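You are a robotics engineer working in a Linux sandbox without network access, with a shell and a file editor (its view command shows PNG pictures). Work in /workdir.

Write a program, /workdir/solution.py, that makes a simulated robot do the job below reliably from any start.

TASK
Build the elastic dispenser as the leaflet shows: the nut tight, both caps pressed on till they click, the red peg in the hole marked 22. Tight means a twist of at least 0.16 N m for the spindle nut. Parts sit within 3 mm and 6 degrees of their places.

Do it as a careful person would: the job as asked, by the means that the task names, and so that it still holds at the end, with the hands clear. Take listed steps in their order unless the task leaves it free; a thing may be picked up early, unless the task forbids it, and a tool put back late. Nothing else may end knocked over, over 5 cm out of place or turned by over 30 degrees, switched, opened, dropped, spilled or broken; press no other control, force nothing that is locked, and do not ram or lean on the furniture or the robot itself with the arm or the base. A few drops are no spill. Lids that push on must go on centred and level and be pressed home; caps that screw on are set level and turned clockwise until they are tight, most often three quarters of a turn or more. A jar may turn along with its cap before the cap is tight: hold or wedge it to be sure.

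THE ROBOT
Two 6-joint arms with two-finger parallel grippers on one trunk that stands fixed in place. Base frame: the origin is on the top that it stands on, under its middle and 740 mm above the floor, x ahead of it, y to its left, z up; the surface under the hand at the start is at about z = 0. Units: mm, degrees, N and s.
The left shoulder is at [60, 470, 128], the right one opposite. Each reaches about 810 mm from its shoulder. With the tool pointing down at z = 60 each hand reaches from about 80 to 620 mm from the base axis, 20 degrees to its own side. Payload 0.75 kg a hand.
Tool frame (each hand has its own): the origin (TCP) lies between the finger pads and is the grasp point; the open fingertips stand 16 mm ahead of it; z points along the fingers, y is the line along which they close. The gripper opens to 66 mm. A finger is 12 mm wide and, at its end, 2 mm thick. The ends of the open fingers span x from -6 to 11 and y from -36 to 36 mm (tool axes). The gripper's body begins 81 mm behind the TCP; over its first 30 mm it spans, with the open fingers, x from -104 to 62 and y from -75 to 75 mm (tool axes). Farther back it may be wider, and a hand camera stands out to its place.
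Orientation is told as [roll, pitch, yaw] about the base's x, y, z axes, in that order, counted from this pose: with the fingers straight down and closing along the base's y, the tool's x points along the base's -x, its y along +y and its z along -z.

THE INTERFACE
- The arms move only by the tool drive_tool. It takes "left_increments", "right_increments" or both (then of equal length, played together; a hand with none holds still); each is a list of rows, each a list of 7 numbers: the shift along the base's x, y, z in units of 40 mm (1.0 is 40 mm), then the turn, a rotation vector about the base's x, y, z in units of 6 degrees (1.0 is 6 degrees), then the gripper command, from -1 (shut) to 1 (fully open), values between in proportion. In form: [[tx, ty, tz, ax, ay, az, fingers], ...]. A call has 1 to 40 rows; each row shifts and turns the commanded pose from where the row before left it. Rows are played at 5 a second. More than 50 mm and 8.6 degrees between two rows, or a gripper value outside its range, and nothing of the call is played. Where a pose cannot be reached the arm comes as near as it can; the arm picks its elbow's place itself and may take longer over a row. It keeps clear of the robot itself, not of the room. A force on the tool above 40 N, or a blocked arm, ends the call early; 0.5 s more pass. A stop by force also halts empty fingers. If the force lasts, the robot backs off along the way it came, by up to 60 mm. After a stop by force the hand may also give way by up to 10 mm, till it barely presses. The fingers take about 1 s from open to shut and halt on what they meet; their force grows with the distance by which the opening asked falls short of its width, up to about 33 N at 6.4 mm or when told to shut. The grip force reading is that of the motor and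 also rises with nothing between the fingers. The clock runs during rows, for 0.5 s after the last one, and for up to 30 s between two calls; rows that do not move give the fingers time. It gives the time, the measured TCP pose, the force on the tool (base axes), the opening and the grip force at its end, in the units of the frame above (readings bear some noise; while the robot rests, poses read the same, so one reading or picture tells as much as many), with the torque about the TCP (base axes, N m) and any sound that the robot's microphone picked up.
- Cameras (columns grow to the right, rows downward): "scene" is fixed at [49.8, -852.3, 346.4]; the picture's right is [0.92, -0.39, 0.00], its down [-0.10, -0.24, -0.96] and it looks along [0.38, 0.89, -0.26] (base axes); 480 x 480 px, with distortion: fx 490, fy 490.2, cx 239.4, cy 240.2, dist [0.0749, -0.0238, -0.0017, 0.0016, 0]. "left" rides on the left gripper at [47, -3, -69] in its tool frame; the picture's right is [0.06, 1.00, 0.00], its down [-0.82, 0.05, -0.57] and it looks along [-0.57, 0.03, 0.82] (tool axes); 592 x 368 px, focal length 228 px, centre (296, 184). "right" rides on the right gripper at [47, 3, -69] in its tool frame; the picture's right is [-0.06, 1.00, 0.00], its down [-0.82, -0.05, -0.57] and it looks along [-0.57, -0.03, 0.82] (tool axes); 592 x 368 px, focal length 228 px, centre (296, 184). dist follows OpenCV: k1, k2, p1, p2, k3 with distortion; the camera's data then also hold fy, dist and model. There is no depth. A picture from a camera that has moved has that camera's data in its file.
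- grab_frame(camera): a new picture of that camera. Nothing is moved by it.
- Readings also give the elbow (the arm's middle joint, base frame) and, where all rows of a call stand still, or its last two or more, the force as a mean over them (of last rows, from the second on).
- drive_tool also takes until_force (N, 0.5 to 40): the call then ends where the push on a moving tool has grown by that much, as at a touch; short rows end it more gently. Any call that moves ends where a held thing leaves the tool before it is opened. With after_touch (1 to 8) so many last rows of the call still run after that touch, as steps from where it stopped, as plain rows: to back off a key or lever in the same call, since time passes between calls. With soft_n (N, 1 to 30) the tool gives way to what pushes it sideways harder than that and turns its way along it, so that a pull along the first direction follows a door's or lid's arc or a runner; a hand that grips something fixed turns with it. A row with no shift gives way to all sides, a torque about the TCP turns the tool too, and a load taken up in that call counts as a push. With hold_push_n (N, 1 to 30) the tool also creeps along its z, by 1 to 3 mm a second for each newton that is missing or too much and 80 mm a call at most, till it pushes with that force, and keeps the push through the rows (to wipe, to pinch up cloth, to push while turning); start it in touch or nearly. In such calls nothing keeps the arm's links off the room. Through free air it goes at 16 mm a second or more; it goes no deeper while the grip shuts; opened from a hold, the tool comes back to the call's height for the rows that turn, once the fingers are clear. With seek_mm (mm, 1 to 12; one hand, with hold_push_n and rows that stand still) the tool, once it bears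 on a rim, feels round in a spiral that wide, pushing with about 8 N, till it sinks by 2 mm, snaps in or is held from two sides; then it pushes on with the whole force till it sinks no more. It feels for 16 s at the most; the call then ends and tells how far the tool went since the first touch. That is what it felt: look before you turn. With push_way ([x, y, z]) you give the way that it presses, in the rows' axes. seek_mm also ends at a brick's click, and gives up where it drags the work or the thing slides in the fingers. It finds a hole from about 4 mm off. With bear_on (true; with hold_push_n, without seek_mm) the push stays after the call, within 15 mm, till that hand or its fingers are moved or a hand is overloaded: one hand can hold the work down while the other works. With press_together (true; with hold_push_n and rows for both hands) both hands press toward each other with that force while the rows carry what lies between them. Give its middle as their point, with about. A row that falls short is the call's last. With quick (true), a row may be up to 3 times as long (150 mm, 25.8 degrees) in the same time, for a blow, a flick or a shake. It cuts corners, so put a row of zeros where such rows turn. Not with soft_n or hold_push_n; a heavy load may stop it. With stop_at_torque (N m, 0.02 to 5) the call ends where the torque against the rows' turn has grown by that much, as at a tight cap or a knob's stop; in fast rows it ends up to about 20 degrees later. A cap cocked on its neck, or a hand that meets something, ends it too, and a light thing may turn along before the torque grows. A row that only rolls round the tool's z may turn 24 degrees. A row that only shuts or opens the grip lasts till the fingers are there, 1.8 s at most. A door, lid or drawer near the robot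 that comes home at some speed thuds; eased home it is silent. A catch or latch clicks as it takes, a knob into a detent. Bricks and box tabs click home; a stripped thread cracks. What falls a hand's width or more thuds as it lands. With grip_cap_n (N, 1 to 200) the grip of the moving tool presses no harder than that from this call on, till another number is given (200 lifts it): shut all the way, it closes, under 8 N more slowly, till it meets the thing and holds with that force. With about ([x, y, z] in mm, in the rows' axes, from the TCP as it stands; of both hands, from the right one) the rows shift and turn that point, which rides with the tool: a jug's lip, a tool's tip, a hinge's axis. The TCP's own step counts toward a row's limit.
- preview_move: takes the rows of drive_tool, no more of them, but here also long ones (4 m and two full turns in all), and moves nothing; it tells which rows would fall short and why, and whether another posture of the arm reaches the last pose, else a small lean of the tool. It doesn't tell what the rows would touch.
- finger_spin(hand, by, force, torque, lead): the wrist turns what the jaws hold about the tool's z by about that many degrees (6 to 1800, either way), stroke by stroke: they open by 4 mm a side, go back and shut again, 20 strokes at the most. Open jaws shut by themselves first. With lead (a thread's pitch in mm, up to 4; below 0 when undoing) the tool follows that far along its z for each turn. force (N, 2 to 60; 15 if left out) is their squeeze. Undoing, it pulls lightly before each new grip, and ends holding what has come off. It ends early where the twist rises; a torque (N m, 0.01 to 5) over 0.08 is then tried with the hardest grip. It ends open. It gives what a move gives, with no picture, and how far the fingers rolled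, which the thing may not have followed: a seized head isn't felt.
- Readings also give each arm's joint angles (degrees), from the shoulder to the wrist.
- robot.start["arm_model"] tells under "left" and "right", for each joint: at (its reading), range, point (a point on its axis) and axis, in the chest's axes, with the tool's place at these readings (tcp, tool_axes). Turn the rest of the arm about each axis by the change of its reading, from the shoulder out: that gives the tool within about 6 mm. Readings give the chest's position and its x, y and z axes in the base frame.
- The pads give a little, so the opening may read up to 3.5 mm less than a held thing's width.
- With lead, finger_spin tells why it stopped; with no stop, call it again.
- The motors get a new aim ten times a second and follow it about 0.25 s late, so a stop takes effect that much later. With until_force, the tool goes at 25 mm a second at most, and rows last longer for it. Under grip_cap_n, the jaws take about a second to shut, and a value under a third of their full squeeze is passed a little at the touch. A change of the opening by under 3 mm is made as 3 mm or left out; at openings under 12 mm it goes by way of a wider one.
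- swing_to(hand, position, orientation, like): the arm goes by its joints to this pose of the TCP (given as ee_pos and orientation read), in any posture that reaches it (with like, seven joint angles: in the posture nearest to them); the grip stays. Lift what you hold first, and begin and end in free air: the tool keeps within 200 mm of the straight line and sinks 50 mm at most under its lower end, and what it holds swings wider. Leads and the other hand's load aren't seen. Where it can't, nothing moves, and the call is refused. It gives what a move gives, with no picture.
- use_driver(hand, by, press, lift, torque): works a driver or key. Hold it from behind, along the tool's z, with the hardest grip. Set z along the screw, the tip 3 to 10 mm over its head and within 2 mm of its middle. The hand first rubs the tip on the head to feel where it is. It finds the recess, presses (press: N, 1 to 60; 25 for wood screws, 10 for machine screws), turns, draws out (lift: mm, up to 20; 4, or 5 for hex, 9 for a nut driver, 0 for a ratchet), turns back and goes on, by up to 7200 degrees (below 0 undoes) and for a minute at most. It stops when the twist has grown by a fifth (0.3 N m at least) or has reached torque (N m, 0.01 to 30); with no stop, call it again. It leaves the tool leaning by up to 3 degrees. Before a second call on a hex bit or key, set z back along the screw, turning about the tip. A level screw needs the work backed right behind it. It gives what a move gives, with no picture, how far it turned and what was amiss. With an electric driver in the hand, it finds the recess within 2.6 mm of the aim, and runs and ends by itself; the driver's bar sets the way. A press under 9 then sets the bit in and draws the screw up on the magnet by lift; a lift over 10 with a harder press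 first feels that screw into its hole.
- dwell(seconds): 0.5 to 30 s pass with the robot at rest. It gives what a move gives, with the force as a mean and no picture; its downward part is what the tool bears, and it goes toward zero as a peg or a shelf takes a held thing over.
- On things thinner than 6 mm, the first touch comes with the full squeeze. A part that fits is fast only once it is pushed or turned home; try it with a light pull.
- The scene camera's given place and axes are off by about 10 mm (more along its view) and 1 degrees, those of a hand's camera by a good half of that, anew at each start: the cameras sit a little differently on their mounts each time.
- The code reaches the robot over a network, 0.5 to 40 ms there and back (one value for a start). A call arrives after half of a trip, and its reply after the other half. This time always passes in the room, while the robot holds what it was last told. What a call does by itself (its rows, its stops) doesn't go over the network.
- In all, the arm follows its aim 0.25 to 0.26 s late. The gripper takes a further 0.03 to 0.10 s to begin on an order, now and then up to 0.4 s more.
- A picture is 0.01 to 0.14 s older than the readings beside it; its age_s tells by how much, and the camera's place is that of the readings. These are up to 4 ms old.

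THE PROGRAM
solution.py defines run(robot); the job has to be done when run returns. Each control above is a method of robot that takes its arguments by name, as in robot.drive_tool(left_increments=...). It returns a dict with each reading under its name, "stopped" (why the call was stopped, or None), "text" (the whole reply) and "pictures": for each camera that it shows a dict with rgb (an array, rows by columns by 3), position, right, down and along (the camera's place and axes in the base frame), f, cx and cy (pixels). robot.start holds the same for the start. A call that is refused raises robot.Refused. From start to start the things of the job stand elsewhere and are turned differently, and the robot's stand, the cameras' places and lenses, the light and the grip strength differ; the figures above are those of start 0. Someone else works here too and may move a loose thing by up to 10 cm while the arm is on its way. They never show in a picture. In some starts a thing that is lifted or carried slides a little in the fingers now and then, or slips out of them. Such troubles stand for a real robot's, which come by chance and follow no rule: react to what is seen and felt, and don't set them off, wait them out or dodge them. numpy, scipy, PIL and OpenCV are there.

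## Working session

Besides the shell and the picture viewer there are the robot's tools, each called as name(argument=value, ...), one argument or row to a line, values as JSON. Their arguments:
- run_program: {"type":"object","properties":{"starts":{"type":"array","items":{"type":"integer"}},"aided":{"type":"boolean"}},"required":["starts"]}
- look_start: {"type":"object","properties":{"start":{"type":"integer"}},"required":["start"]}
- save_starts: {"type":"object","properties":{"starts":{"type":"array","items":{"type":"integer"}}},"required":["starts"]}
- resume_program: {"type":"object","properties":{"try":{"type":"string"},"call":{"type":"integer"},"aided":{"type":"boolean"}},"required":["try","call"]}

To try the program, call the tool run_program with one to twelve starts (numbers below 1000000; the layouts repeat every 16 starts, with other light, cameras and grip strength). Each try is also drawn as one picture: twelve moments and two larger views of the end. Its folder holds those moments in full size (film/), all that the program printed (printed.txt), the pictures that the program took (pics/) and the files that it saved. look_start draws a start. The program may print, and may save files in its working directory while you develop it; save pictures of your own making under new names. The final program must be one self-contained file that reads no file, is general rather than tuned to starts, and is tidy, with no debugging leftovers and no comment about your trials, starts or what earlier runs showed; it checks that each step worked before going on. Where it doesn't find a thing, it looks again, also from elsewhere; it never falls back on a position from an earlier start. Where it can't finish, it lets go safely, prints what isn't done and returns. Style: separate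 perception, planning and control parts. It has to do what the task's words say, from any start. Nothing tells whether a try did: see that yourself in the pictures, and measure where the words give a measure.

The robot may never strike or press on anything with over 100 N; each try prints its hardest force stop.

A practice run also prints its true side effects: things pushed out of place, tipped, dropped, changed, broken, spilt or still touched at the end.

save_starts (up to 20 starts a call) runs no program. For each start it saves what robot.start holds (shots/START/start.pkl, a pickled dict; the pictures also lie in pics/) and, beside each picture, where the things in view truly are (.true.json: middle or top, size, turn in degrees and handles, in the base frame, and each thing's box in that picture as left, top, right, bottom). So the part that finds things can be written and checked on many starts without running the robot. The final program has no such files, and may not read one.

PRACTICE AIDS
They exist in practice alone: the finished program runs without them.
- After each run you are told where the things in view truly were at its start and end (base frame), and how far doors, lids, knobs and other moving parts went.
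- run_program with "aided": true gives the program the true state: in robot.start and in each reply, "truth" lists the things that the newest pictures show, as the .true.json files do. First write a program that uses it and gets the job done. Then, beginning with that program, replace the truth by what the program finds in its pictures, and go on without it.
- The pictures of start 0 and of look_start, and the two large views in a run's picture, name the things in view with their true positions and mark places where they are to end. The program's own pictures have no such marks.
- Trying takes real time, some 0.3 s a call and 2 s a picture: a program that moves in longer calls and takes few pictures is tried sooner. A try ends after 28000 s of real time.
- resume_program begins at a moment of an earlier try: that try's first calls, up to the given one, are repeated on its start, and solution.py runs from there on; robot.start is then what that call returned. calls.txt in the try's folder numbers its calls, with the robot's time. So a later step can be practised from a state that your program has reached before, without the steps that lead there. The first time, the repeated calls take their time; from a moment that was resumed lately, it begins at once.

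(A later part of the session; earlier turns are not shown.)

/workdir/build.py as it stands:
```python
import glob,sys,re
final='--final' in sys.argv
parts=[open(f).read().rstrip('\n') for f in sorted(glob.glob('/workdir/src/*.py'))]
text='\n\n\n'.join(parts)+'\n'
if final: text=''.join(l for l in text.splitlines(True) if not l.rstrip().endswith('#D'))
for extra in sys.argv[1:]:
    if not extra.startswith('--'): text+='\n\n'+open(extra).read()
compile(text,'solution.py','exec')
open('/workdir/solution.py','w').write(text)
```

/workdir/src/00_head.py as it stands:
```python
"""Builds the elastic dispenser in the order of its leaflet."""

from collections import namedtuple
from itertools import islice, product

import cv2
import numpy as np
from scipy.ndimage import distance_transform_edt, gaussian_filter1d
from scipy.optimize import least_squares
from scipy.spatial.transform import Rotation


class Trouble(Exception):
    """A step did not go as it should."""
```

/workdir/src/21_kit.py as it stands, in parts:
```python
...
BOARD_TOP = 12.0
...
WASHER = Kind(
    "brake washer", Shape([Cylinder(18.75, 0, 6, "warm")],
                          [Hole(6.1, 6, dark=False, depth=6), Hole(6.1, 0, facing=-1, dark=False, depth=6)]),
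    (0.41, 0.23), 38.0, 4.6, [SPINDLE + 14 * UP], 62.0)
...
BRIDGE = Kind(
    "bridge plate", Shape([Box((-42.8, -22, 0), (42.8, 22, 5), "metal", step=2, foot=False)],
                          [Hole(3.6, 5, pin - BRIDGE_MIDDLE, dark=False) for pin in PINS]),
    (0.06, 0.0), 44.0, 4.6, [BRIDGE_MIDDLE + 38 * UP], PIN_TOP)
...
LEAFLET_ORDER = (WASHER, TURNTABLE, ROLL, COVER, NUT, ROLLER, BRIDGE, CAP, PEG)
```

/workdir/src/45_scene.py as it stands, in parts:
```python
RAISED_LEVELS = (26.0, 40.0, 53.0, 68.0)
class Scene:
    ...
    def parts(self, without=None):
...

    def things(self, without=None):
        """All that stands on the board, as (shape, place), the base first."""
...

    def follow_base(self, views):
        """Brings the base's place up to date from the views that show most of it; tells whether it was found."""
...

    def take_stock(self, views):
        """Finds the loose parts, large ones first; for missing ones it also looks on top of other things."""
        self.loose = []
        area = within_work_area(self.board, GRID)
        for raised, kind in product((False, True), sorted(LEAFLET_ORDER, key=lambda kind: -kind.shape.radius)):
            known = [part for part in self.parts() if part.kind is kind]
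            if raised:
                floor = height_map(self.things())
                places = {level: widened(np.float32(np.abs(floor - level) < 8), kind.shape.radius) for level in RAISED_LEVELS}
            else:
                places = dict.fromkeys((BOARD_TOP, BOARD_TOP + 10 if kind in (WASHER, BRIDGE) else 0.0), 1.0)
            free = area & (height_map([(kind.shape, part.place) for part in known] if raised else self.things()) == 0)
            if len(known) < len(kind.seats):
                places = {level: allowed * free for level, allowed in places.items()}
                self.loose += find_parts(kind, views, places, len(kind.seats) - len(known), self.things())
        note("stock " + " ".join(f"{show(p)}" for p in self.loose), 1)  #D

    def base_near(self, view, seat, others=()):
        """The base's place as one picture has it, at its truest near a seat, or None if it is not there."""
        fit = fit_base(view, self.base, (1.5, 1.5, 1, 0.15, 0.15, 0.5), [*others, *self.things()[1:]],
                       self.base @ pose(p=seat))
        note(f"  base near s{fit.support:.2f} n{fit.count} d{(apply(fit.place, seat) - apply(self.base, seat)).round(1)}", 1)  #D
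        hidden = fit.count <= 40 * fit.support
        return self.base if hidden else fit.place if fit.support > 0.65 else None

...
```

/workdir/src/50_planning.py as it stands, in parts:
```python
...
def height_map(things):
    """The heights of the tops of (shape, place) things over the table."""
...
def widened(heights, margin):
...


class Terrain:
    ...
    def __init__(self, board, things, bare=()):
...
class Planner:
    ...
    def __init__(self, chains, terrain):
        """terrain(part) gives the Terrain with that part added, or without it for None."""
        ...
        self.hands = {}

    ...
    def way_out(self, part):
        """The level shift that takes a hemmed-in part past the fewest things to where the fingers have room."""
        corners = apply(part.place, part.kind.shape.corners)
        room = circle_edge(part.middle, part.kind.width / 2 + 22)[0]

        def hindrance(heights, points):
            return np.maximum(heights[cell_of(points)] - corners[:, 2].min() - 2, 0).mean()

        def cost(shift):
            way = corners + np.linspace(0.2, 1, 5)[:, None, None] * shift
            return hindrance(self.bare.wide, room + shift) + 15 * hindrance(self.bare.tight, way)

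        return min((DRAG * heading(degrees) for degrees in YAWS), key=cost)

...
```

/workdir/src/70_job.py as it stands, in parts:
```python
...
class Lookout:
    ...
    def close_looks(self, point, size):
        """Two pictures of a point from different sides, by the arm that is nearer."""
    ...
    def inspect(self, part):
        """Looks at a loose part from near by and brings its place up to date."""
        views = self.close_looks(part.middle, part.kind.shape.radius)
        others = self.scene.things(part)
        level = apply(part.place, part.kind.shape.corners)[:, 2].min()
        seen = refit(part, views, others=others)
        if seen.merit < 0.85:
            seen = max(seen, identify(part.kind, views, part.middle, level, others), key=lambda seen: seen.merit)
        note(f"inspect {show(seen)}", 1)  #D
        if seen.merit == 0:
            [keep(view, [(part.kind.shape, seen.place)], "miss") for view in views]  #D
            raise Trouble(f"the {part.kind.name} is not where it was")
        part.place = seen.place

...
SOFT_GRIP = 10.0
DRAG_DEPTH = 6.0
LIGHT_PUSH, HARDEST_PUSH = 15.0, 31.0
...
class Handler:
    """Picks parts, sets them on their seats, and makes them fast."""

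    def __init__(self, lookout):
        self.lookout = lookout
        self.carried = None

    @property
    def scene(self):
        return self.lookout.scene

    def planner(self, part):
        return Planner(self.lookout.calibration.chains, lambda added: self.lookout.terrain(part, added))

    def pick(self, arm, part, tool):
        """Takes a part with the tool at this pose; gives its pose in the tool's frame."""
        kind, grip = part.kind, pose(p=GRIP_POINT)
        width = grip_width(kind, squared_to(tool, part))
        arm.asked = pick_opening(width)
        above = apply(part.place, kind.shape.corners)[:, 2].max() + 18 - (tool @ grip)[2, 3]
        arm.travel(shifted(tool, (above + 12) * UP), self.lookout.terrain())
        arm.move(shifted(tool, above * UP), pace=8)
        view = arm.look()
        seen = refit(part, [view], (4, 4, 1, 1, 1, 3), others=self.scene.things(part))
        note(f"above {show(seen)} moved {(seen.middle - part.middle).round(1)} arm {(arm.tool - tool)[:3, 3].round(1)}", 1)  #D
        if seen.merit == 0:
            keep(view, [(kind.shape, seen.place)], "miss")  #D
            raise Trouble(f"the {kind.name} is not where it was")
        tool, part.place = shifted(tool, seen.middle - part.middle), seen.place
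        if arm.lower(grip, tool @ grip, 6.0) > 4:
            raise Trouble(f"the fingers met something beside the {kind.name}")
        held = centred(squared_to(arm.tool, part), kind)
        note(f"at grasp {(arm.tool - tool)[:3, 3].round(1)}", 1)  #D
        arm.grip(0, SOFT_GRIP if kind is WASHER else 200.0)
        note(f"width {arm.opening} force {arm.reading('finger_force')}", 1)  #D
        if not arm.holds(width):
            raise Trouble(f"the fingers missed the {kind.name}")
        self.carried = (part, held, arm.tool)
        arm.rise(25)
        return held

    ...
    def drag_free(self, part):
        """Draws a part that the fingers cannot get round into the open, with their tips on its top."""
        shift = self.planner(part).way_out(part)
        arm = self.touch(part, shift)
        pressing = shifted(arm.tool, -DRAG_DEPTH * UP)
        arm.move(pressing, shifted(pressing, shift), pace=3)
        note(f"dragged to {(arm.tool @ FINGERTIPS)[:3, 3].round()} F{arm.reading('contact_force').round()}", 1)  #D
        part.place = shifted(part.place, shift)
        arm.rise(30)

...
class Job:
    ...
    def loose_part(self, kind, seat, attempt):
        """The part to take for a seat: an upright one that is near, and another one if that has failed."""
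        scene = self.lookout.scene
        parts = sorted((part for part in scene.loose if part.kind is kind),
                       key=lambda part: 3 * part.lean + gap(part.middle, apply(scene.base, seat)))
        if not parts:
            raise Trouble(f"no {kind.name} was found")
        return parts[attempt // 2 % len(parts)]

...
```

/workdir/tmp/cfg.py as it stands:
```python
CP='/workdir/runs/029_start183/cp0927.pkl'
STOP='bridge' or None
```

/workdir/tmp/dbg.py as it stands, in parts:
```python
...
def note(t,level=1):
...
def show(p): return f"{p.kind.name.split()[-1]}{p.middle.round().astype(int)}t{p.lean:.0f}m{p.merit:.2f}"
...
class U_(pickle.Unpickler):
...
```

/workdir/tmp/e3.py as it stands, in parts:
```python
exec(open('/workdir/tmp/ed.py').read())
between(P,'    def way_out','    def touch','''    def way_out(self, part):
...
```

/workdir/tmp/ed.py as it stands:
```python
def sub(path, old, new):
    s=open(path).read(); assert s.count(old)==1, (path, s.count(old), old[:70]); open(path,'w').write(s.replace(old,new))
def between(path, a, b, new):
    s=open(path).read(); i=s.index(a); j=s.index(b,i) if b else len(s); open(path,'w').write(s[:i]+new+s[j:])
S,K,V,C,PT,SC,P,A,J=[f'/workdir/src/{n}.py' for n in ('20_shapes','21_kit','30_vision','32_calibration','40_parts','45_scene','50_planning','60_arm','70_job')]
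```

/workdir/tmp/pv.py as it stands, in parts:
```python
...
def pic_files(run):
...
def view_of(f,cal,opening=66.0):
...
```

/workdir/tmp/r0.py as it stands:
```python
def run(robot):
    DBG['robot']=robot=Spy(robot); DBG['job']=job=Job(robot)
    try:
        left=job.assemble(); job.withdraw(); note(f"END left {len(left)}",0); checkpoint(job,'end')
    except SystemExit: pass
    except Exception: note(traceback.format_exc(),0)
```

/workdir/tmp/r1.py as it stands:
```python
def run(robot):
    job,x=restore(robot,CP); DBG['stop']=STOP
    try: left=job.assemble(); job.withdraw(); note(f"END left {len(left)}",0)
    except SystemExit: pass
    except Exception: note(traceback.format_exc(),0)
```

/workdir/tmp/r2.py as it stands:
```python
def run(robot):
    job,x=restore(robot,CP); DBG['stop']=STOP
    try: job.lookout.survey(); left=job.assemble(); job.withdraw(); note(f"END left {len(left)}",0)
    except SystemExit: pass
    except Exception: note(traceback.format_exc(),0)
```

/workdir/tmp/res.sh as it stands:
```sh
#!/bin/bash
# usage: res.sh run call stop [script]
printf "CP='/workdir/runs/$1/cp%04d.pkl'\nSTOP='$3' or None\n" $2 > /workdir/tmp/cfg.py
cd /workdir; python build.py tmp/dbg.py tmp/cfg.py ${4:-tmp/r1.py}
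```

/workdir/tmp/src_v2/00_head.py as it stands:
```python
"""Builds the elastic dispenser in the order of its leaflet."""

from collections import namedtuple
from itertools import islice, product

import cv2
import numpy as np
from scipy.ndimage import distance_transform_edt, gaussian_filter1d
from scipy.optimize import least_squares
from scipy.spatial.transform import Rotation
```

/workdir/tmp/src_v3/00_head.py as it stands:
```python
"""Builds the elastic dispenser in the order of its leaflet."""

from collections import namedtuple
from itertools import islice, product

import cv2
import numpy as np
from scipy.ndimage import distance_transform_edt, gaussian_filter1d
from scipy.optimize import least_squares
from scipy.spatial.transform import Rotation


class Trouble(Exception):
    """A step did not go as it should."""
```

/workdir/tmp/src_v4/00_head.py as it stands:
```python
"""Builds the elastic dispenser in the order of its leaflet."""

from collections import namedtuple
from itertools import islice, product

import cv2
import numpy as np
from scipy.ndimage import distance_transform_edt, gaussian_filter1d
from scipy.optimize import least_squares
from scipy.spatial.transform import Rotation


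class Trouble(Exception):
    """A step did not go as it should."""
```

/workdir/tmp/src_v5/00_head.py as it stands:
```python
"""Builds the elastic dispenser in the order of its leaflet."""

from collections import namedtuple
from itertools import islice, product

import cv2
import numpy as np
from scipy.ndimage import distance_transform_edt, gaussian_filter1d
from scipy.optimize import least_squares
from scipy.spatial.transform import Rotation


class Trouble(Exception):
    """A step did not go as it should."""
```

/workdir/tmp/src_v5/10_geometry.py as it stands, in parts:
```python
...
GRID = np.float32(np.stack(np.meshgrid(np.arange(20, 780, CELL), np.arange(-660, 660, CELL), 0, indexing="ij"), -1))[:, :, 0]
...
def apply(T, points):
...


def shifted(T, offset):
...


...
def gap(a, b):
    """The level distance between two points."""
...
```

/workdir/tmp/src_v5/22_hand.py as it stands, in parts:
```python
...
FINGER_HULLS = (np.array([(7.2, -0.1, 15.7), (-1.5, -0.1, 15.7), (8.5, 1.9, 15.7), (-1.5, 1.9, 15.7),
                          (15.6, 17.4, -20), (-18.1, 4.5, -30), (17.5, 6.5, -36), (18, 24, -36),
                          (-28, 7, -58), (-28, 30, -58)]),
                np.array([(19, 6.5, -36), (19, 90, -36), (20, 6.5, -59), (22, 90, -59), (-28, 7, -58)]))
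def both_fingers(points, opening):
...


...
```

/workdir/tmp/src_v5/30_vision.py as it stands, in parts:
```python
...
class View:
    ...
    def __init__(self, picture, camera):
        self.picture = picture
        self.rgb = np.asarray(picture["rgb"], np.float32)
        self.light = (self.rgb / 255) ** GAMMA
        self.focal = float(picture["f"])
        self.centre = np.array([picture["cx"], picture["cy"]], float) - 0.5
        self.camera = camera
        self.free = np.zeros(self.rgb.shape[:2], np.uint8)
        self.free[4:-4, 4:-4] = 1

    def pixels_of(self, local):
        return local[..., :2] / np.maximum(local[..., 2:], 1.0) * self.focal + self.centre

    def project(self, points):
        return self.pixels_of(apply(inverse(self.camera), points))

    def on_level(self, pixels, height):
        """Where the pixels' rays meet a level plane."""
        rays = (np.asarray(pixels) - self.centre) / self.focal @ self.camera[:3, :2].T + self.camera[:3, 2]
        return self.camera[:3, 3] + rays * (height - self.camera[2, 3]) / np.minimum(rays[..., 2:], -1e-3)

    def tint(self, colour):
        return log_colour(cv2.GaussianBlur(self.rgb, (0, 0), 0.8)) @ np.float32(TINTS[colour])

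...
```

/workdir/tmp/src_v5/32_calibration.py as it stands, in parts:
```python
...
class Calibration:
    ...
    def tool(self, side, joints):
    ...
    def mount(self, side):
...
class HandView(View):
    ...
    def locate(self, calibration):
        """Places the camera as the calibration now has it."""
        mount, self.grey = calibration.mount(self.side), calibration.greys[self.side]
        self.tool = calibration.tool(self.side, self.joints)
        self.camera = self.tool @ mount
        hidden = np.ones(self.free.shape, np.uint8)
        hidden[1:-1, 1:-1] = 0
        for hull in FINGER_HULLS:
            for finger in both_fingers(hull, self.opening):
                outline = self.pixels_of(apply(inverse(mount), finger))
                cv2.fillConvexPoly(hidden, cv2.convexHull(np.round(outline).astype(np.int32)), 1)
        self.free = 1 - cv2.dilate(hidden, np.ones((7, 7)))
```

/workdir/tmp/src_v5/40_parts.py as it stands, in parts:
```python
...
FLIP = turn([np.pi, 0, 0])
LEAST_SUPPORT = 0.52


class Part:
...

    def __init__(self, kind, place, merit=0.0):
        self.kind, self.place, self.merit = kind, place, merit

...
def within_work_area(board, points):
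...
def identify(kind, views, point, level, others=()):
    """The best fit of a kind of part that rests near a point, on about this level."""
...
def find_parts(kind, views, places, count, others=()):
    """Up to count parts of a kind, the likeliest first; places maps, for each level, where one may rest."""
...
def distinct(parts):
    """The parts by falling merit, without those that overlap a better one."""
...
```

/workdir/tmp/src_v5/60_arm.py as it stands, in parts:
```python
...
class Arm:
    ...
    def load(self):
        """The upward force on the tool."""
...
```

resume_program(
  try="029_start183",
  call=927,
)

```text
start 183: the program ran to its end; ended at 2614 s after 292 calls; force stops 0; side effects: none; picture: runs/030_start183/film.png
truly, at the start (base frame, mm): dispenser base middle [329.0, 16.0, 49.0], turned 91.0 degrees; brake washer middle [480.0, 161.0, 23.0], turned -88.0 degrees; reel turntable middle [233.0, 268.0, 33.0], turned 111.0 degrees; elastic roll middle [382.0, 358.0, 29.0], turned 20.0 degrees; reel cover middle [446.0, -299.0, 22.0], turned -151.0 degrees; guide roller middle [402.0, 213.0, 24.0], turned 45.0 degrees; guide roller middle [485.0, 243.0, 24.0], turned -84.0 degrees; guide roller middle [526.0, -23.0, 24.0], turned 20.0 degrees; bridge plate middle [260.0, -239.0, 27.0], turned -88.0 degrees; length peg middle [533.0, -179.0, 30.0], turned -162.0 degrees; spindle nut middle [350.0, -180.0, 20.0], turned -88.0 degrees; pin cap middle [348.0, -336.0, 21.0], turned -95.0 degrees; pin cap middle [310.0, -315.0, 21.0], turned -131.0 degrees; dispenser kit board middle [471.0, 25.0, 14.0], turned -88.0 degrees; dispenser leaflet middle [654.0, 33.0, 145.0], turned -88.0 degrees; teal scrunchie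 middle [235.0, -408.0, 14.0], its own corners [[222.0, -383.0, 15.0], [211.0, -425.0, 13.0], [255.0, -428.0, 13.0], [248.0, -382.0, 14.0]], 71% lying open
truly, at the end (base frame, mm): dispenser base middle [329.0, 17.0, 49.0], turned 91.0 degrees; reel turntable middle [313.0, -74.0, 52.0], turned 42.0 degrees; elastic roll middle [313.0, -75.0, 53.0], turned -69.0 degrees; reel cover middle [313.0, -75.0, 59.0], turned -108.0 degrees; guide roller middle [316.0, 61.0, 38.0], turned 157.0 degrees; guide roller middle [316.0, 93.0, 36.0], turned 24.0 degrees; guide roller middle [293.0, 91.0, 38.0], turned 100.0 degrees; bridge plate middle [260.0, -239.0, 27.0], turned -88.0 degrees; length peg middle [533.0, -179.0, 30.0], turned -162.0 degrees; spindle nut middle [314.0, -74.0, 83.0], turned -72.0 degrees; pin cap middle [348.0, -336.0, 21.0], turned -95.0 degrees; pin cap middle [310.0, -315.0, 21.0], turned -131.0 degrees; teal scrunchie middle [235.0, -408.0, 14.0], its own corners [[222.0, -383.0, 15.0], [211.0, -425.0, 13.0], [255.0, -428.0, 13.0], [248.0, -382.0, 14.0]], 71% lying open; brown hair claw middle [235.0, -492.0, 19.0], turned -82.0 degrees; small dish middle [235.0, -450.0, 5.0], turned -90.0 degrees; red scrunchie middle [360.0, 464.0, 14.0], its own corners [[337.0, 480.0, 14.0], [340.0, 444.0, 13.0], [384.0, 446.0, 13.0], [383.0, 480.0, 14.0]], 71% lying open
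guide roller: the guide roller is not where it was
guide roller: the guide roller is not where it was
guide roller: the guide roller is not where it was
guide roller: the guide roller is not where it was
guide roller: the guide roller is not where it was
guide roller: the guide roller is not where it was
guide roller: the guide roller is not where it was
guide roller: the guide roller is not where it was
END left 5
```

```bash
cd /workdir && grep -v "  lower\|base" runs/030_start183/dbg.txt | cut -c1-200 | head -24; cat tmp/pp.py; ls runs/030_start183/*.pkl | head -20
```

```text
952 stock plate[ 267 -238   25]t1m0.98 roller[511 -94  11]t86m0.59 cap[ 355 -335   20]t0m0.83 cap[ 318 -314   19]t1m0.83 peg[ 539 -178   31]t2m0.88
952 == guide roller  clock 1980.5 cpu 25
956 inspect roller[508 -94  18]t85m0.00
956 TROUBLE the guide roller is not where it was
984 stock plate[ 267 -237   25]t1m0.95 roller[506 -94  21]t87m0.54 cap[ 355 -335   19]t1m0.84 cap[ 317 -314   21]t2m0.81 peg[ 540 -178   29]t1m0.88
988 seat None None
993 inspect roller[505 -95  23]t87m0.00
993 TROUBLE the guide roller is not where it was
1021 stock plate[ 268 -238   25]t2m0.94 roller[ 240 -479   17]t86m0.58 cap[ 355 -335   21]t2m0.82 cap[ 317 -314   21]t1m0.81 peg[ 540 -178   29]t0m0.90
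1025 seat None None
1030 inspect roller[ 238 -478   22]t84m0.00
1030 TROUBLE the guide roller is not where it was
1058 stock plate[ 267 -238   25]t0m0.97 roller[492 -96  14]t88m0.54 cap[ 355 -335   21]t1m0.82 cap[ 317 -314   21]t2m0.82 peg[ 538 -178   31]t1m0.87
1062 seat None None
1067 inspect roller[492 -95  15]t88m0.00
1067 TROUBLE the guide roller is not where it was
1095 stock plate[ 267 -238   25]t1m0.94 roller[491 -95  16]t89m0.58 cap[ 355 -335   19]t0m0.84 cap[ 317 -314   21]t1m0.84 peg[ 540 -178   30]t0m0.89
1099 seat None None
1104 inspect roller[491 -90  17]t89m0.00
1104 TROUBLE the guide roller is not where it was
1132 stock plate[ 268 -238   24]t2m0.92 roller[ 239 -480   15]t86m0.62 cap[ 317 -314   20]t1m0.81 cap[ 355 -335   20]t1m0.79 peg[ 540 -178   29]t1m0.91
1136 seat None None
1141 inspect roller[ 239 -477   20]t84m0.00
1141 TROUBLE the guide roller is not where it was
# pp.py cols scale run:call ... : the program's pictures nearest before these calls
exec(open('/workdir/tmp/pv.py').read())
ims=[]
for a in sys.argv[3:]:
    run,c=a.split(':'); run=sorted(glob.glob(f'/workdir/runs/*_start{run}'))[-1].split('/')[-1] if '_' not in run else run
    n,f=[(n,f) for n,f in pic_files(run) if n<=int(c)][-1]
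    im=cv2.resize((255*(cv2.imread(f)/255.)**.75).astype(np.uint8),None,fx=float(sys.argv[2]),fy=float(sys.argv[2]),interpolation=cv2.INTER_CUBIC); cv2.putText(im,f'{run[-3:]}:{n}',(4,16),0,.5,(0,255,255),1); ims.append(im)
mont(ims,int(sys.argv[1]),'/workdir/tmp/m.png')
runs/030_start183/cp0952.pkl
runs/030_start183/k0956_miss1.pkl
runs/030_start183/k0956_miss2.pkl
runs/030_start183/k0988_seat3.pkl
runs/030_start183/k0988_seat4.pkl
runs/030_start183/k0993_miss5.pkl
runs/030_start183/k0993_miss6.pkl
runs/030_start183/k1025_seat7.pkl
runs/030_start183/k1025_seat8.pkl
runs/030_start183/k1030_miss10.pkl
runs/030_start183/k1030_miss9.pkl
runs/030_start183/k1062_seat11.pkl
runs/030_start183/k1062_seat12.pkl
runs/030_start183/k1067_miss13.pkl
runs/030_start183/k1067_miss14.pkl
runs/030_start183/k1099_seat15.pkl
runs/030_start183/k1099_seat16.pkl
runs/030_start183/k1104_miss17.pkl
runs/030_start183/k1104_miss18.pkl
runs/030_start183/k1136_seat19.pkl
```

```bash
cd /workdir && export OMP_NUM_THREADS=1 OPENBLAS_NUM_THREADS=1 && cat > tmp/e4.py <<'E'
exec(open('/workdir/tmp/ed.py').read())
between(SC,'    def take_stock','    def base_near','''    def take_stock(self, views):
        """Finds the loose parts, large ones first; while some are in doubt it also looks on top of other things."""
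        self.loose = []
        area = within_work_area(self.board, GRID)
        for raised, kind in product((False, True), sorted(LEAFLET_ORDER, key=lambda kind: -kind.shape.radius)):
            known = [part for part in self.parts() if part.kind is kind and part.merit > DOUBTFUL]
            if len(known) < len(kind.seats):
                floor = height_map(self.things())
                if raised:
                    free = area & (height_map([(kind.shape, part.place) for part in known]) == 0)
                    places = {level: free * widened(np.float32(np.abs(floor - level) < 8), kind.shape.radius)
                              for level in RAISED_LEVELS}
                else:
                    levels = (BOARD_TOP, BOARD_TOP + 10 if kind in (WASHER, BRIDGE) else 0.0)
                    places = dict.fromkeys(levels, area & (floor == 0))
                found = find_parts(kind, views, places, len(kind.seats) - len(known), self.things())
                own = [part for part in self.loose if part.kind is kind]
                self.loose = [part for part in self.loose if part.kind is not kind] + distinct(own + found)
        note("stock " + " ".join(f"{show(p)}" for p in self.loose), 1)  #D

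''')
sub(PT,'LEAST_SUPPORT = 0.52\n','LEAST_SUPPORT, DOUBTFUL = 0.52, 0.72\n')
sub(PT,'def __init__(self, kind, place, merit=0.0):','def __init__(self, kind, place, merit=1.0):')
sub(J,'''key=lambda part: 3 * part.lean + gap(part.middle, apply(scene.base, seat)))''','''key=lambda part: (part.merit < DOUBTFUL, 3 * part.lean + gap(part.middle, apply(scene.base, seat))))''')
E
python tmp/e4.py && cat > tmp/t20.py <<'E'
SKIP=1
exec(open('/workdir/tmp/t7.py').read())
import re
def surveys(run):
    return [int(l.split()[0]) for l in open(f'/workdir/runs/{run}/dbg.txt') if ' stock ' in l]
def check(run,which=None):
    pf=pic_files(run)
    for c in surveys(run)[which or slice(None)]:
        fs=sorted(glob.glob(f'/workdir/runs/{run}/cp*.pkl')); ok=[f for f in fs if int(f[-8:-4])<=c and U_(open(f,'rb')).load()[0].lookout.scene]
        job=U_(open(ok[-1] if ok else fs[1],'rb')).load()[0]; L=job.lookout; sc=L.scene
        if not ok: sc.fitted=[]
        vs=[view_of(f,L.calibration) for n,f in pf if c-28<n<=c][-12:] if ok else [view_of(f,L.calibration) for n,f in pf if n<=c]
        t=time.time(); sc.follow_base(vs); sc.take_stock(vs); print(run,c,f'{time.time()-t:.0f}s',' '.join(show(p) for p in sc.loose if sys.argv[1] in p.kind.name))
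for r in sys.argv[2:]: check(r)
E
python tmp/t20.py roller 030_start183 029_start178
```

```text
030_start183 952 27s roller[299  73  60]t6m0.90 roller[ 239 -486   24]t83m0.60
030_start183 984 29s roller[322  61  40]t2m1.11 roller[507 -95  19]t87m0.55
030_start183 1021 30s roller[319  68  61]t4m0.58 roller[ 239 -480   17]t87m0.58
030_start183 1058 29s roller[299  75  58]t6m0.99 roller[492 -96  14]t88m0.55
030_start183 1095 26s roller[322  62  39]t1m1.11 roller[490 -96  17]t89m0.56
030_start183 1132 25s roller[ 240 -480   15]t86m0.59 roller[319  69  63]t3m0.54
030_start183 1169 26s roller[299  75  58]t6m0.75 roller[490 -96  18]t88m0.57
030_start183 1206 24s roller[322  61  40]t2m1.12 roller[507 -95  19]t87m0.56
029_start178 50 41s roller[452 -97  22]t1m1.13 roller[501 -30  23]t1m1.11 roller[499  21  23]t1m1.08
029_start178 92 72s roller[452 -97  22]t1m1.14 roller[501 -30  23]t0m1.02
029_start178 184 26s roller[451 -97  25]t1m1.09 roller[500 -30  24]t1m1.06 roller[499  21  24]t1m1.03
029_start178 273 23s roller[452 -97  22]t1m1.09 roller[500 -30  24]t1m1.06 roller[499  21  24]t0m1.05
029_start178 364 33s roller[453 -97  21]t0m1.10 roller[499  21  23]t1m1.10 roller[500 -30  24]t0m1.05
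029_start178 453 16s roller[451 -97  25]t0m1.11 roller[500 -30  24]t1m1.07 roller[499  21  24]t1m1.06
029_start178 752 20s roller[387 -66  39]t1m1.10 roller[499  21  24]t0m1.06 roller[500 -30  24]t0m1.04 roller[ 477 -140   47]t88m0.63
029_start178 789 22s roller[387 -66  39]t1m1.10 roller[499  20  23]t1m1.09 roller[500 -30  24]t0m1.05
029_start178 864 20s roller[499  21  24]t1m1.04 roller[387 -66  39]t1m1.02 roller[ 486 -137   24]t89m0.37
029_start178 901 19s roller[386 -66  39]t1m1.09 roller[499  21  24]t1m1.05 roller[ 483 -139   15]t90m0.55
029_start178 949 19s roller[433 -31  23]t0m1.07 roller[386 -66  38]t1m1.07
029_start178 986 24s roller[433 -32  24]t1m1.05 roller[387 -66  39]t1m1.05
```

```bash
cd /workdir && export OMP_NUM_THREADS=1 OPENBLAS_NUM_THREADS=1 && cat > tmp/e5.py <<'E'
exec(open('/workdir/tmp/ed.py').read())
sub('/workdir/src/00_head.py','from itertools','from copy import copy\nfrom itertools')
sub(V,'''        self.camera = camera
        self.free = np.zeros(self.rgb.shape[:2], np.uint8)
        self.free[4:-4, 4:-4] = 1

''','''        self.camera = camera
        self.mask([])

    def mask(self, hulls):
        """Marks all as free but the picture's border and the convex hulls of sets of points."""
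        free = np.pad(np.ones(np.array(self.rgb.shape[:2]) - 2, np.uint8), 1)
        for points in hulls:
            cv2.fillConvexPoly(free, cv2.convexHull(np.round(self.project(points)).astype(np.int32)), 0)
        self.hulls, self.free = hulls, cv2.erode(free, np.ones((7, 7)))

    def without(self, parts):
        """A copy in which these parts are masked out, too."""
        view = copy(self)
        view.mask(self.hulls + [part.corners for part in parts])
        return view

''')
between(C,'        mount, self.grey = ',None,'''        self.tool, self.grey = calibration.tool(self.side, self.joints), calibration.greys[self.side]
        self.camera = self.tool @ calibration.mount(self.side)
        self.mask([apply(self.tool, finger) for hull in FINGER_HULLS for finger in both_fingers(hull, self.opening)])
''')
sub(PT,'''    @property
    def lean(self):''','''    @property
    def corners(self):
        return apply(self.place, self.kind.shape.corners)

    @property
    def lean(self):''')
sub(SC,'''                found = find_parts(kind, views, places, len(kind.seats) - len(known), self.things())
''','''                unexplained = [view.without(known) for view in views]
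                found = find_parts(kind, unexplained, places, len(kind.seats) - len(known), self.things())
''')
for p in (P,J):
    s=open(p).read().replace('apply(part.place, part.kind.shape.corners)','part.corners').replace('apply(part.place, kind.shape.corners)','part.corners'); open(p,'w').write(s)
E
python tmp/e5.py && grep -n "part.corners" src/*.py | cut -c1-150; python tmp/t20.py roller 030_start183 | head -8;  python tmp/t20.py roller 029_start183 | tail -6
```

```text
src/30_vision.py:41:        view.mask(self.hulls + [part.corners for part in parts])
src/50_planning.py:264:        corners = part.corners
src/70_job.py:130:        level = part.corners[:, 2].min()
src/70_job.py:187:        above = part.corners[:, 2].max() + 18 - (tool @ grip)[2, 3]
src/70_job.py:335:        top = np.r_[part.middle[:2], part.corners[:, 2].max()]
030_start183 952 28s roller[323  94  37]t93m0.96 roller[ 239 -486   24]t83m0.60
030_start183 984 29s roller[322  94  37]t91m0.81 roller[507 -95  19]t87m0.55
030_start183 1021 31s roller[322  94  38]t91m0.71 roller[ 239 -480   17]t87m0.58
030_start183 1058 29s roller[321  97  40]t92m0.77 roller[492 -96  14]t88m0.55
030_start183 1095 28s roller[322  88  33]t90m0.69 roller[490 -96  17]t89m0.56
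030_start183 1132 31s roller[322  94  37]t90m0.78 roller[ 240 -480   15]t86m0.59
030_start183 1169 29s roller[323  94  37]t92m0.99 roller[490 -96  18]t88m0.57
030_start183 1206 28s roller[318  97  30]t89m0.72 roller[507 -95  19]t87m0.56
Still running in the background as job /tmp/bash_jobs.1000/f42395cfe48f (pid 7299).
```

```bash
cd /workdir && sleep 150; tail -6 /tmp/bash_jobs.1000/f42395cfe48f/stdout; cat > tmp/e6.py <<'E'
exec(open('/workdir/tmp/ed.py').read())
sub(J,'''        views = self.close_looks(part.middle, part.kind.shape.radius)
        others = self.scene.things(part)
        level = part.corners[:, 2].min()
''','''        twins = [other for other in self.scene.parts(part) if other.kind is part.kind]
        views = [view.without(twins) for view in self.close_looks(part.middle, part.kind.shape.radius)]
        others, level = self.scene.things(part), part.corners[:, 2].min()
''')
E
python tmp/e6.py; bash tmp/res.sh 029_start183 927 "bridge" tmp/r2.py
```

```text
029_start183 630 27s roller[490 244  25]t0m1.13 roller[532 -23  25]t1m1.06 roller[199  79  22]t1m0.85
029_start183 716 28s roller[533 -23  24]t1m1.09 roller[343  71  36]t92m0.78 roller[490 -96  18]t88m0.54
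029_start183 803 36s roller[492 -96  14]t89m0.61 roller[322  90  31]t87m0.60
029_start183 840 33s roller[319  95  27]t88m0.66 roller[ 239 -481   21]t84m0.51
029_start183 877 30s roller[322  94  36]t91m0.83 roller[ 240 -481   14]t93m0.50
029_start183 914 38s roller[ 239 -489   29]t84m0.60
```

resume_program(
  try="029_start183",
  call=927,
)

```text
start 183: the program ran to its end; ended at 2780 s after 321 calls; force stops 0; side effects: none; picture: runs/031_start183/film.png
truly, at the start (base frame, mm): dispenser base middle [329.0, 16.0, 49.0], turned 91.0 degrees; brake washer middle [480.0, 161.0, 23.0], turned -88.0 degrees; reel turntable middle [233.0, 268.0, 33.0], turned 111.0 degrees; elastic roll middle [382.0, 358.0, 29.0], turned 20.0 degrees; reel cover middle [446.0, -299.0, 22.0], turned -151.0 degrees; guide roller middle [402.0, 213.0, 24.0], turned 45.0 degrees; guide roller middle [485.0, 243.0, 24.0], turned -84.0 degrees; guide roller middle [526.0, -23.0, 24.0], turned 20.0 degrees; bridge plate middle [260.0, -239.0, 27.0], turned -88.0 degrees; length peg middle [533.0, -179.0, 30.0], turned -162.0 degrees; spindle nut middle [350.0, -180.0, 20.0], turned -88.0 degrees; pin cap middle [348.0, -336.0, 21.0], turned -95.0 degrees; pin cap middle [310.0, -315.0, 21.0], turned -131.0 degrees; dispenser kit board middle [471.0, 25.0, 14.0], turned -88.0 degrees; dispenser leaflet middle [654.0, 33.0, 145.0], turned -88.0 degrees; teal scrunchie middle [235.0, -408.0, 14.0], its own corners [[222.0, -383.0, 15.0], [211.0, -425.0, 13.0], [255.0, -428.0, 13.0], [248.0, -382.0, 14.0]], 71% lying open
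truly, at the end (base frame, mm): dispenser base middle [329.0, 17.0, 49.0], turned 91.0 degrees; reel turntable middle [313.0, -74.0, 52.0], turned 42.0 degrees; elastic roll middle [313.0, -75.0, 53.0], turned -69.0 degrees; reel cover middle [313.0, -75.0, 59.0], turned -108.0 degrees; guide roller middle [316.0, 61.0, 38.0], turned 157.0 degrees; guide roller middle [315.0, 122.0, 38.0], turned -156.0 degrees; guide roller middle [293.0, 91.0, 38.0], turned 100.0 degrees; bridge plate middle [260.0, -239.0, 27.0], turned -88.0 degrees; length peg middle [533.0, -179.0, 30.0], turned -162.0 degrees; spindle nut middle [314.0, -74.0, 83.0], turned -72.0 degrees; pin cap middle [348.0, -336.0, 21.0], turned -95.0 degrees; pin cap middle [310.0, -315.0, 21.0], turned -131.0 degrees; dispenser kit board middle [471.0, 26.0, 14.0], turned -88.0 degrees; teal scrunchie middle [235.0, -408.0, 14.0], its own corners [[222.0, -383.0, 15.0], [211.0, -425.0, 13.0], [255.0, -428.0, 13.0], [248.0, -382.0, 14.0]], 71% lying open; brown hair claw middle [235.0, -492.0, 19.0], turned -82.0 degrees; small dish middle [235.0, -450.0, 5.0], turned -90.0 degrees
guide roller: the guide roller is not where it was
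guide roller: the guide roller is not where it was
guide roller: the guide roller is not where it was
guide roller: the guide roller is not where it was
guide roller: the guide roller is not where it was
```

```bash
cd /workdir && grep -v "  lower\|base" runs/031_start183/dbg.txt | cut -c1-170 | sed 's/cap\[.*//' | head -70
```

```text
952 stock plate[ 267 -238   25]t1m0.97 
952 == guide roller  clock 1981.0 cpu 31
957 inspect roller[324  94  35]t92m0.75
960 touch left lean 0 roller[324  94  35]t92m0.83 moved [-0.3  0.   0.3] shift [21. 18.  0.]
968 dragged to [344. 110.  45.] F[ 1. -1.  1.]
973 inspect roller[345 107  34]t96m0.00
973 TROUBLE the guide roller is not where it was
1001 stock plate[ 267 -238   24]t1m0.89 
1006 seat None None
1010 inspect roller[331  97  35]t92m0.72
1013 touch left lean 0 roller[331  98  35]t92m0.71 moved [-0.2  0.2  0.5] shift [24. 14.  0.]
1021 dragged to [354. 110.  43.] F[-2.  2.  0.]
1026 inspect roller[353 108  36]t95m0.00
1026 TROUBLE the guide roller is not where it was
1054 stock plate[ 268 -238   25]t1m0.96 
1059 seat None None
1064 inspect roller[ 239 -478   21]t84m0.00
1064 TROUBLE the guide roller is not where it was
1092 stock plate[ 267 -238   25]t1m0.99 
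1096 seat None None
1101 inspect roller[507 -94  20]t87m0.00
1101 TROUBLE the guide roller is not where it was
1129 stock plate[ 267 -237   25]t1m0.95 
1133 seat None None
1137 inspect roller[339 101  35]t91m0.78
1140 touch left lean 0 roller[338 101  36]t91m0.78 moved [-0.6 -0.   0.2] shift [ 5. 28.  0.]
1148 dragged to [345. 126.  45.] F[ 4. -4.  3.]
1153 inspect roller[342 123  36]t100m0.00
1153 TROUBLE the guide roller is not where it was
1181 stock plate[ 267 -238   25]t1m0.94 
1186 seat None None
1190 inspect roller[339 119  36]t91m0.82
1190 plan left final False tilt 10 cost 18.7
1193 above roller[338 119  37]t91m0.71 moved [-1.1 -0.2  0.6] arm [-0.2  0.9 28.2]
1198 at grasp [-0.2  0.8  0. ]
1199 width 23.8 force 23.8
1202   in fingers s0.69 n24 turn[-0.   0.1  0.6] shift[ 1.2  0.3 -4.1]
1214 inspect roller[394 263  21]t90m0.78
1214 plan left final True tilt 45 cost 12.0
1218 above roller[394 264  21]t90m0.99 moved [0.3 0.2 0.3] arm [-0.7  0.3 23.8]
1223 at grasp [-0.1 -0.  -0.3]
1224 width 18.7 force 23.7
1229   in fingers s0.97 n67 turn[0.1 0.1 0.1] shift[-0.8 -0.  -0.5]
1229 hover [-0.4 -1.3 50.8] lean 0.3 yaw -0.0
1229 == hover guide roller  clock 2747.6 cpu 329
1234 entered [-0.1  0.2 35.1] F[ 0. -1.  2.]
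1241 down [0.5 0.6 1.5] F[ 1. -2.  2.]
1242   in fingers s0.96 n50 turn[ 0.   0.3 -0. ] shift[ 0.1 -0.  -0.1]
1248 seat roller[321 122  39]t1m1.05 [ 0.3 -0.5  0.5]
1248 == bridge plate  clock 2780.0 cpu 334
```

```bash
cd /workdir && cat > tmp/e7.py <<'E'
exec(open('/workdir/tmp/ed.py').read())
sub(J,'DRAG_DEPTH = 6.0','DRAG_DEPTH = 9.0')
sub(J,'''        part.place = shifted(part.place, shift)
''','''        part.place = shifted(part.place, shift / 2)
''')
sub(J,'''        if seen.merit < 0.85:
            seen = max(seen, identify(part.kind, views, part.middle, level, others), key=lambda seen: seen.merit)
''','''        if seen.merit < 0.85:
            near = np.linalg.norm((GRID - part.middle)[..., :2], axis=2) < 25
            seen = max(seen, identify(part.kind, views, part.middle, level, others),
                       *find_parts(part.kind, views, {level: near}, 1, others), key=lambda seen: seen.merit)
''')
E
python tmp/e7.py; bash tmp/res.sh 029_start183 927 "bridge" tmp/r2.py
```

```text
(no output)
```

resume_program(
  try="029_start183",
  call=927,
)

```text
start 183: the program ran to its end; ended at 2283 s after 136 calls; force stops 0; side effects: none; picture: runs/032_start183/film.png
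truly, at the start (base frame, mm): dispenser base middle [329.0, 16.0, 49.0], turned 91.0 degrees; brake washer middle [480.0, 161.0, 23.0], turned -88.0 degrees; reel turntable middle [233.0, 268.0, 33.0], turned 111.0 degrees; elastic roll middle [382.0, 358.0, 29.0], turned 20.0 degrees; reel cover middle [446.0, -299.0, 22.0], turned -151.0 degrees; guide roller middle [402.0, 213.0, 24.0], turned 45.0 degrees; guide roller middle [485.0, 243.0, 24.0], turned -84.0 degrees; guide roller middle [526.0, -23.0, 24.0], turned 20.0 degrees; bridge plate middle [260.0, -239.0, 27.0], turned -88.0 degrees; length peg middle [533.0, -179.0, 30.0], turned -162.0 degrees; spindle nut middle [350.0, -180.0, 20.0], turned -88.0 degrees; pin cap middle [348.0, -336.0, 21.0], turned -95.0 degrees; pin cap middle [310.0, -315.0, 21.0], turned -131.0 degrees; dispenser kit board middle [471.0, 25.0, 14.0], turned -88.0 degrees; dispenser leaflet middle [654.0, 33.0, 145.0], turned -88.0 degrees; teal scrunchie middle [235.0, -408.0, 14.0], its own corners [[222.0, -383.0, 15.0], [211.0, -425.0, 13.0], [255.0, -428.0, 13.0], [248.0, -382.0, 14.0]], 71% lying open
truly, at the end (base frame, mm): dispenser base middle [329.0, 17.0, 49.0], turned 91.0 degrees; reel turntable middle [314.0, -74.0, 52.0], turned 42.0 degrees; elastic roll middle [313.0, -75.0, 53.0], turned -69.0 degrees; reel cover middle [313.0, -75.0, 59.0], turned -108.0 degrees; guide roller middle [316.0, 61.0, 38.0], turned 157.0 degrees; guide roller middle [315.0, 122.0, 38.0], turned -110.0 degrees; guide roller middle [293.0, 91.0, 38.0], turned 100.0 degrees; bridge plate middle [260.0, -239.0, 27.0], turned -88.0 degrees; length peg middle [533.0, -179.0, 30.0], turned -162.0 degrees; spindle nut middle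 [314.0, -74.0, 83.0], turned -72.0 degrees; pin cap middle [348.0, -336.0, 21.0], turned -95.0 degrees; pin cap middle [310.0, -315.0, 21.0], turned -131.0 degrees; dispenser kit board middle [471.0, 26.0, 14.0], turned -88.0 degrees; teal scrunchie middle [235.0, -408.0, 14.0], its own corners [[222.0, -383.0, 15.0], [211.0, -425.0, 13.0], [255.0, -428.0, 13.0], [248.0, -382.0, 14.0]], 71% lying open; brown hair claw middle [235.0, -492.0, 19.0], turned -82.0 degrees; small dish middle [235.0, -450.0, 5.0], turned -90.0 degrees
```

```bash
cd /workdir && grep -v "  lower\|base" runs/032_start183/dbg.txt | cut -c1-170 | sed 's/cap\[.*//' | head -40
```

```text
952 stock plate[ 267 -238   25]t1m0.97 
952 == guide roller  clock 1980.6 cpu 26
957 inspect roller[324  94  35]t92m0.82
960 touch left lean 0 roller[323  94  36]t92m0.84 moved [-0.7 -0.1  0.3] shift [18. 21.  0.]
968 dragged to [341. 115.  39.] F[ 1. -2. -1.]
973 inspect roller[328  98  35]t90m0.63
976 touch left lean 0 roller[328  98  36]t90m0.83 moved [-0.   0.3  0.1] shift [18. 21.  0.]
984 dragged to [347. 120.  38.] F[ 2. -2. -0.]
989 inspect roller[335 102  34]t93m0.62
992 touch left lean 0 roller[335 102  35]t93m0.56 moved [0.  0.4 0.4] shift [ 26. -10.   0.]
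1000 dragged to [365.  96.  38.] F[-2.  3.  0.]
1005 inspect roller[353  91  36]t90m0.68
1005 plan left final False tilt 10 cost 18.5
1008 above roller[353  91  36]t90m0.76 moved [-0.3 -0.2  0.1] arm [-0.3 -0.2 26.7]
1013 at grasp [0.4 0.4 0. ]
1014 width 23.8 force 24.0
1017   in fingers s0.76 n28 turn[0.1 0.2 0.6] shift[ 1.6  0.3 -4. ]
1029 inspect roller[311 261  22]t90m0.75
1029 plan left final True tilt 45 cost 12.0
1033 above roller[311 262  22]t90m0.95 moved [0.2 0.3 0.2] arm [ 0.7  1.5 25.2]
1038 at grasp [-0.5  0.3 -0.5]
1039 width 18.7 force 24.2
1044   in fingers s0.97 n66 turn[0.1 0.1 0.1] shift[ 0.2 -0.1 -0.1]
1044 hover [-0.4 -0.2 51.2] lean 0.3 yaw 0.0
1044 == hover guide roller  clock 2251.8 cpu 114
1049 entered [ 0.1  0.6 35.3] F[-1. -0.  1.]
1056 down [0.2 1.  0.5] F[0. 0. 1.]
1057   in fingers s0.98 n50 turn[0.1 0.9 0.1] shift[ 0.3 -0.1 -0.1]
1063 seat roller[322 122  38]t1m1.04 [-0.1 -0.6  0.2]
1063 == bridge plate  clock 2283.3 cpu 117
```

```bash
cd /workdir && cp -r src tmp/src_v6 && python build.py tmp/dbg.py tmp/r0.py
```

```text
(no output)
```

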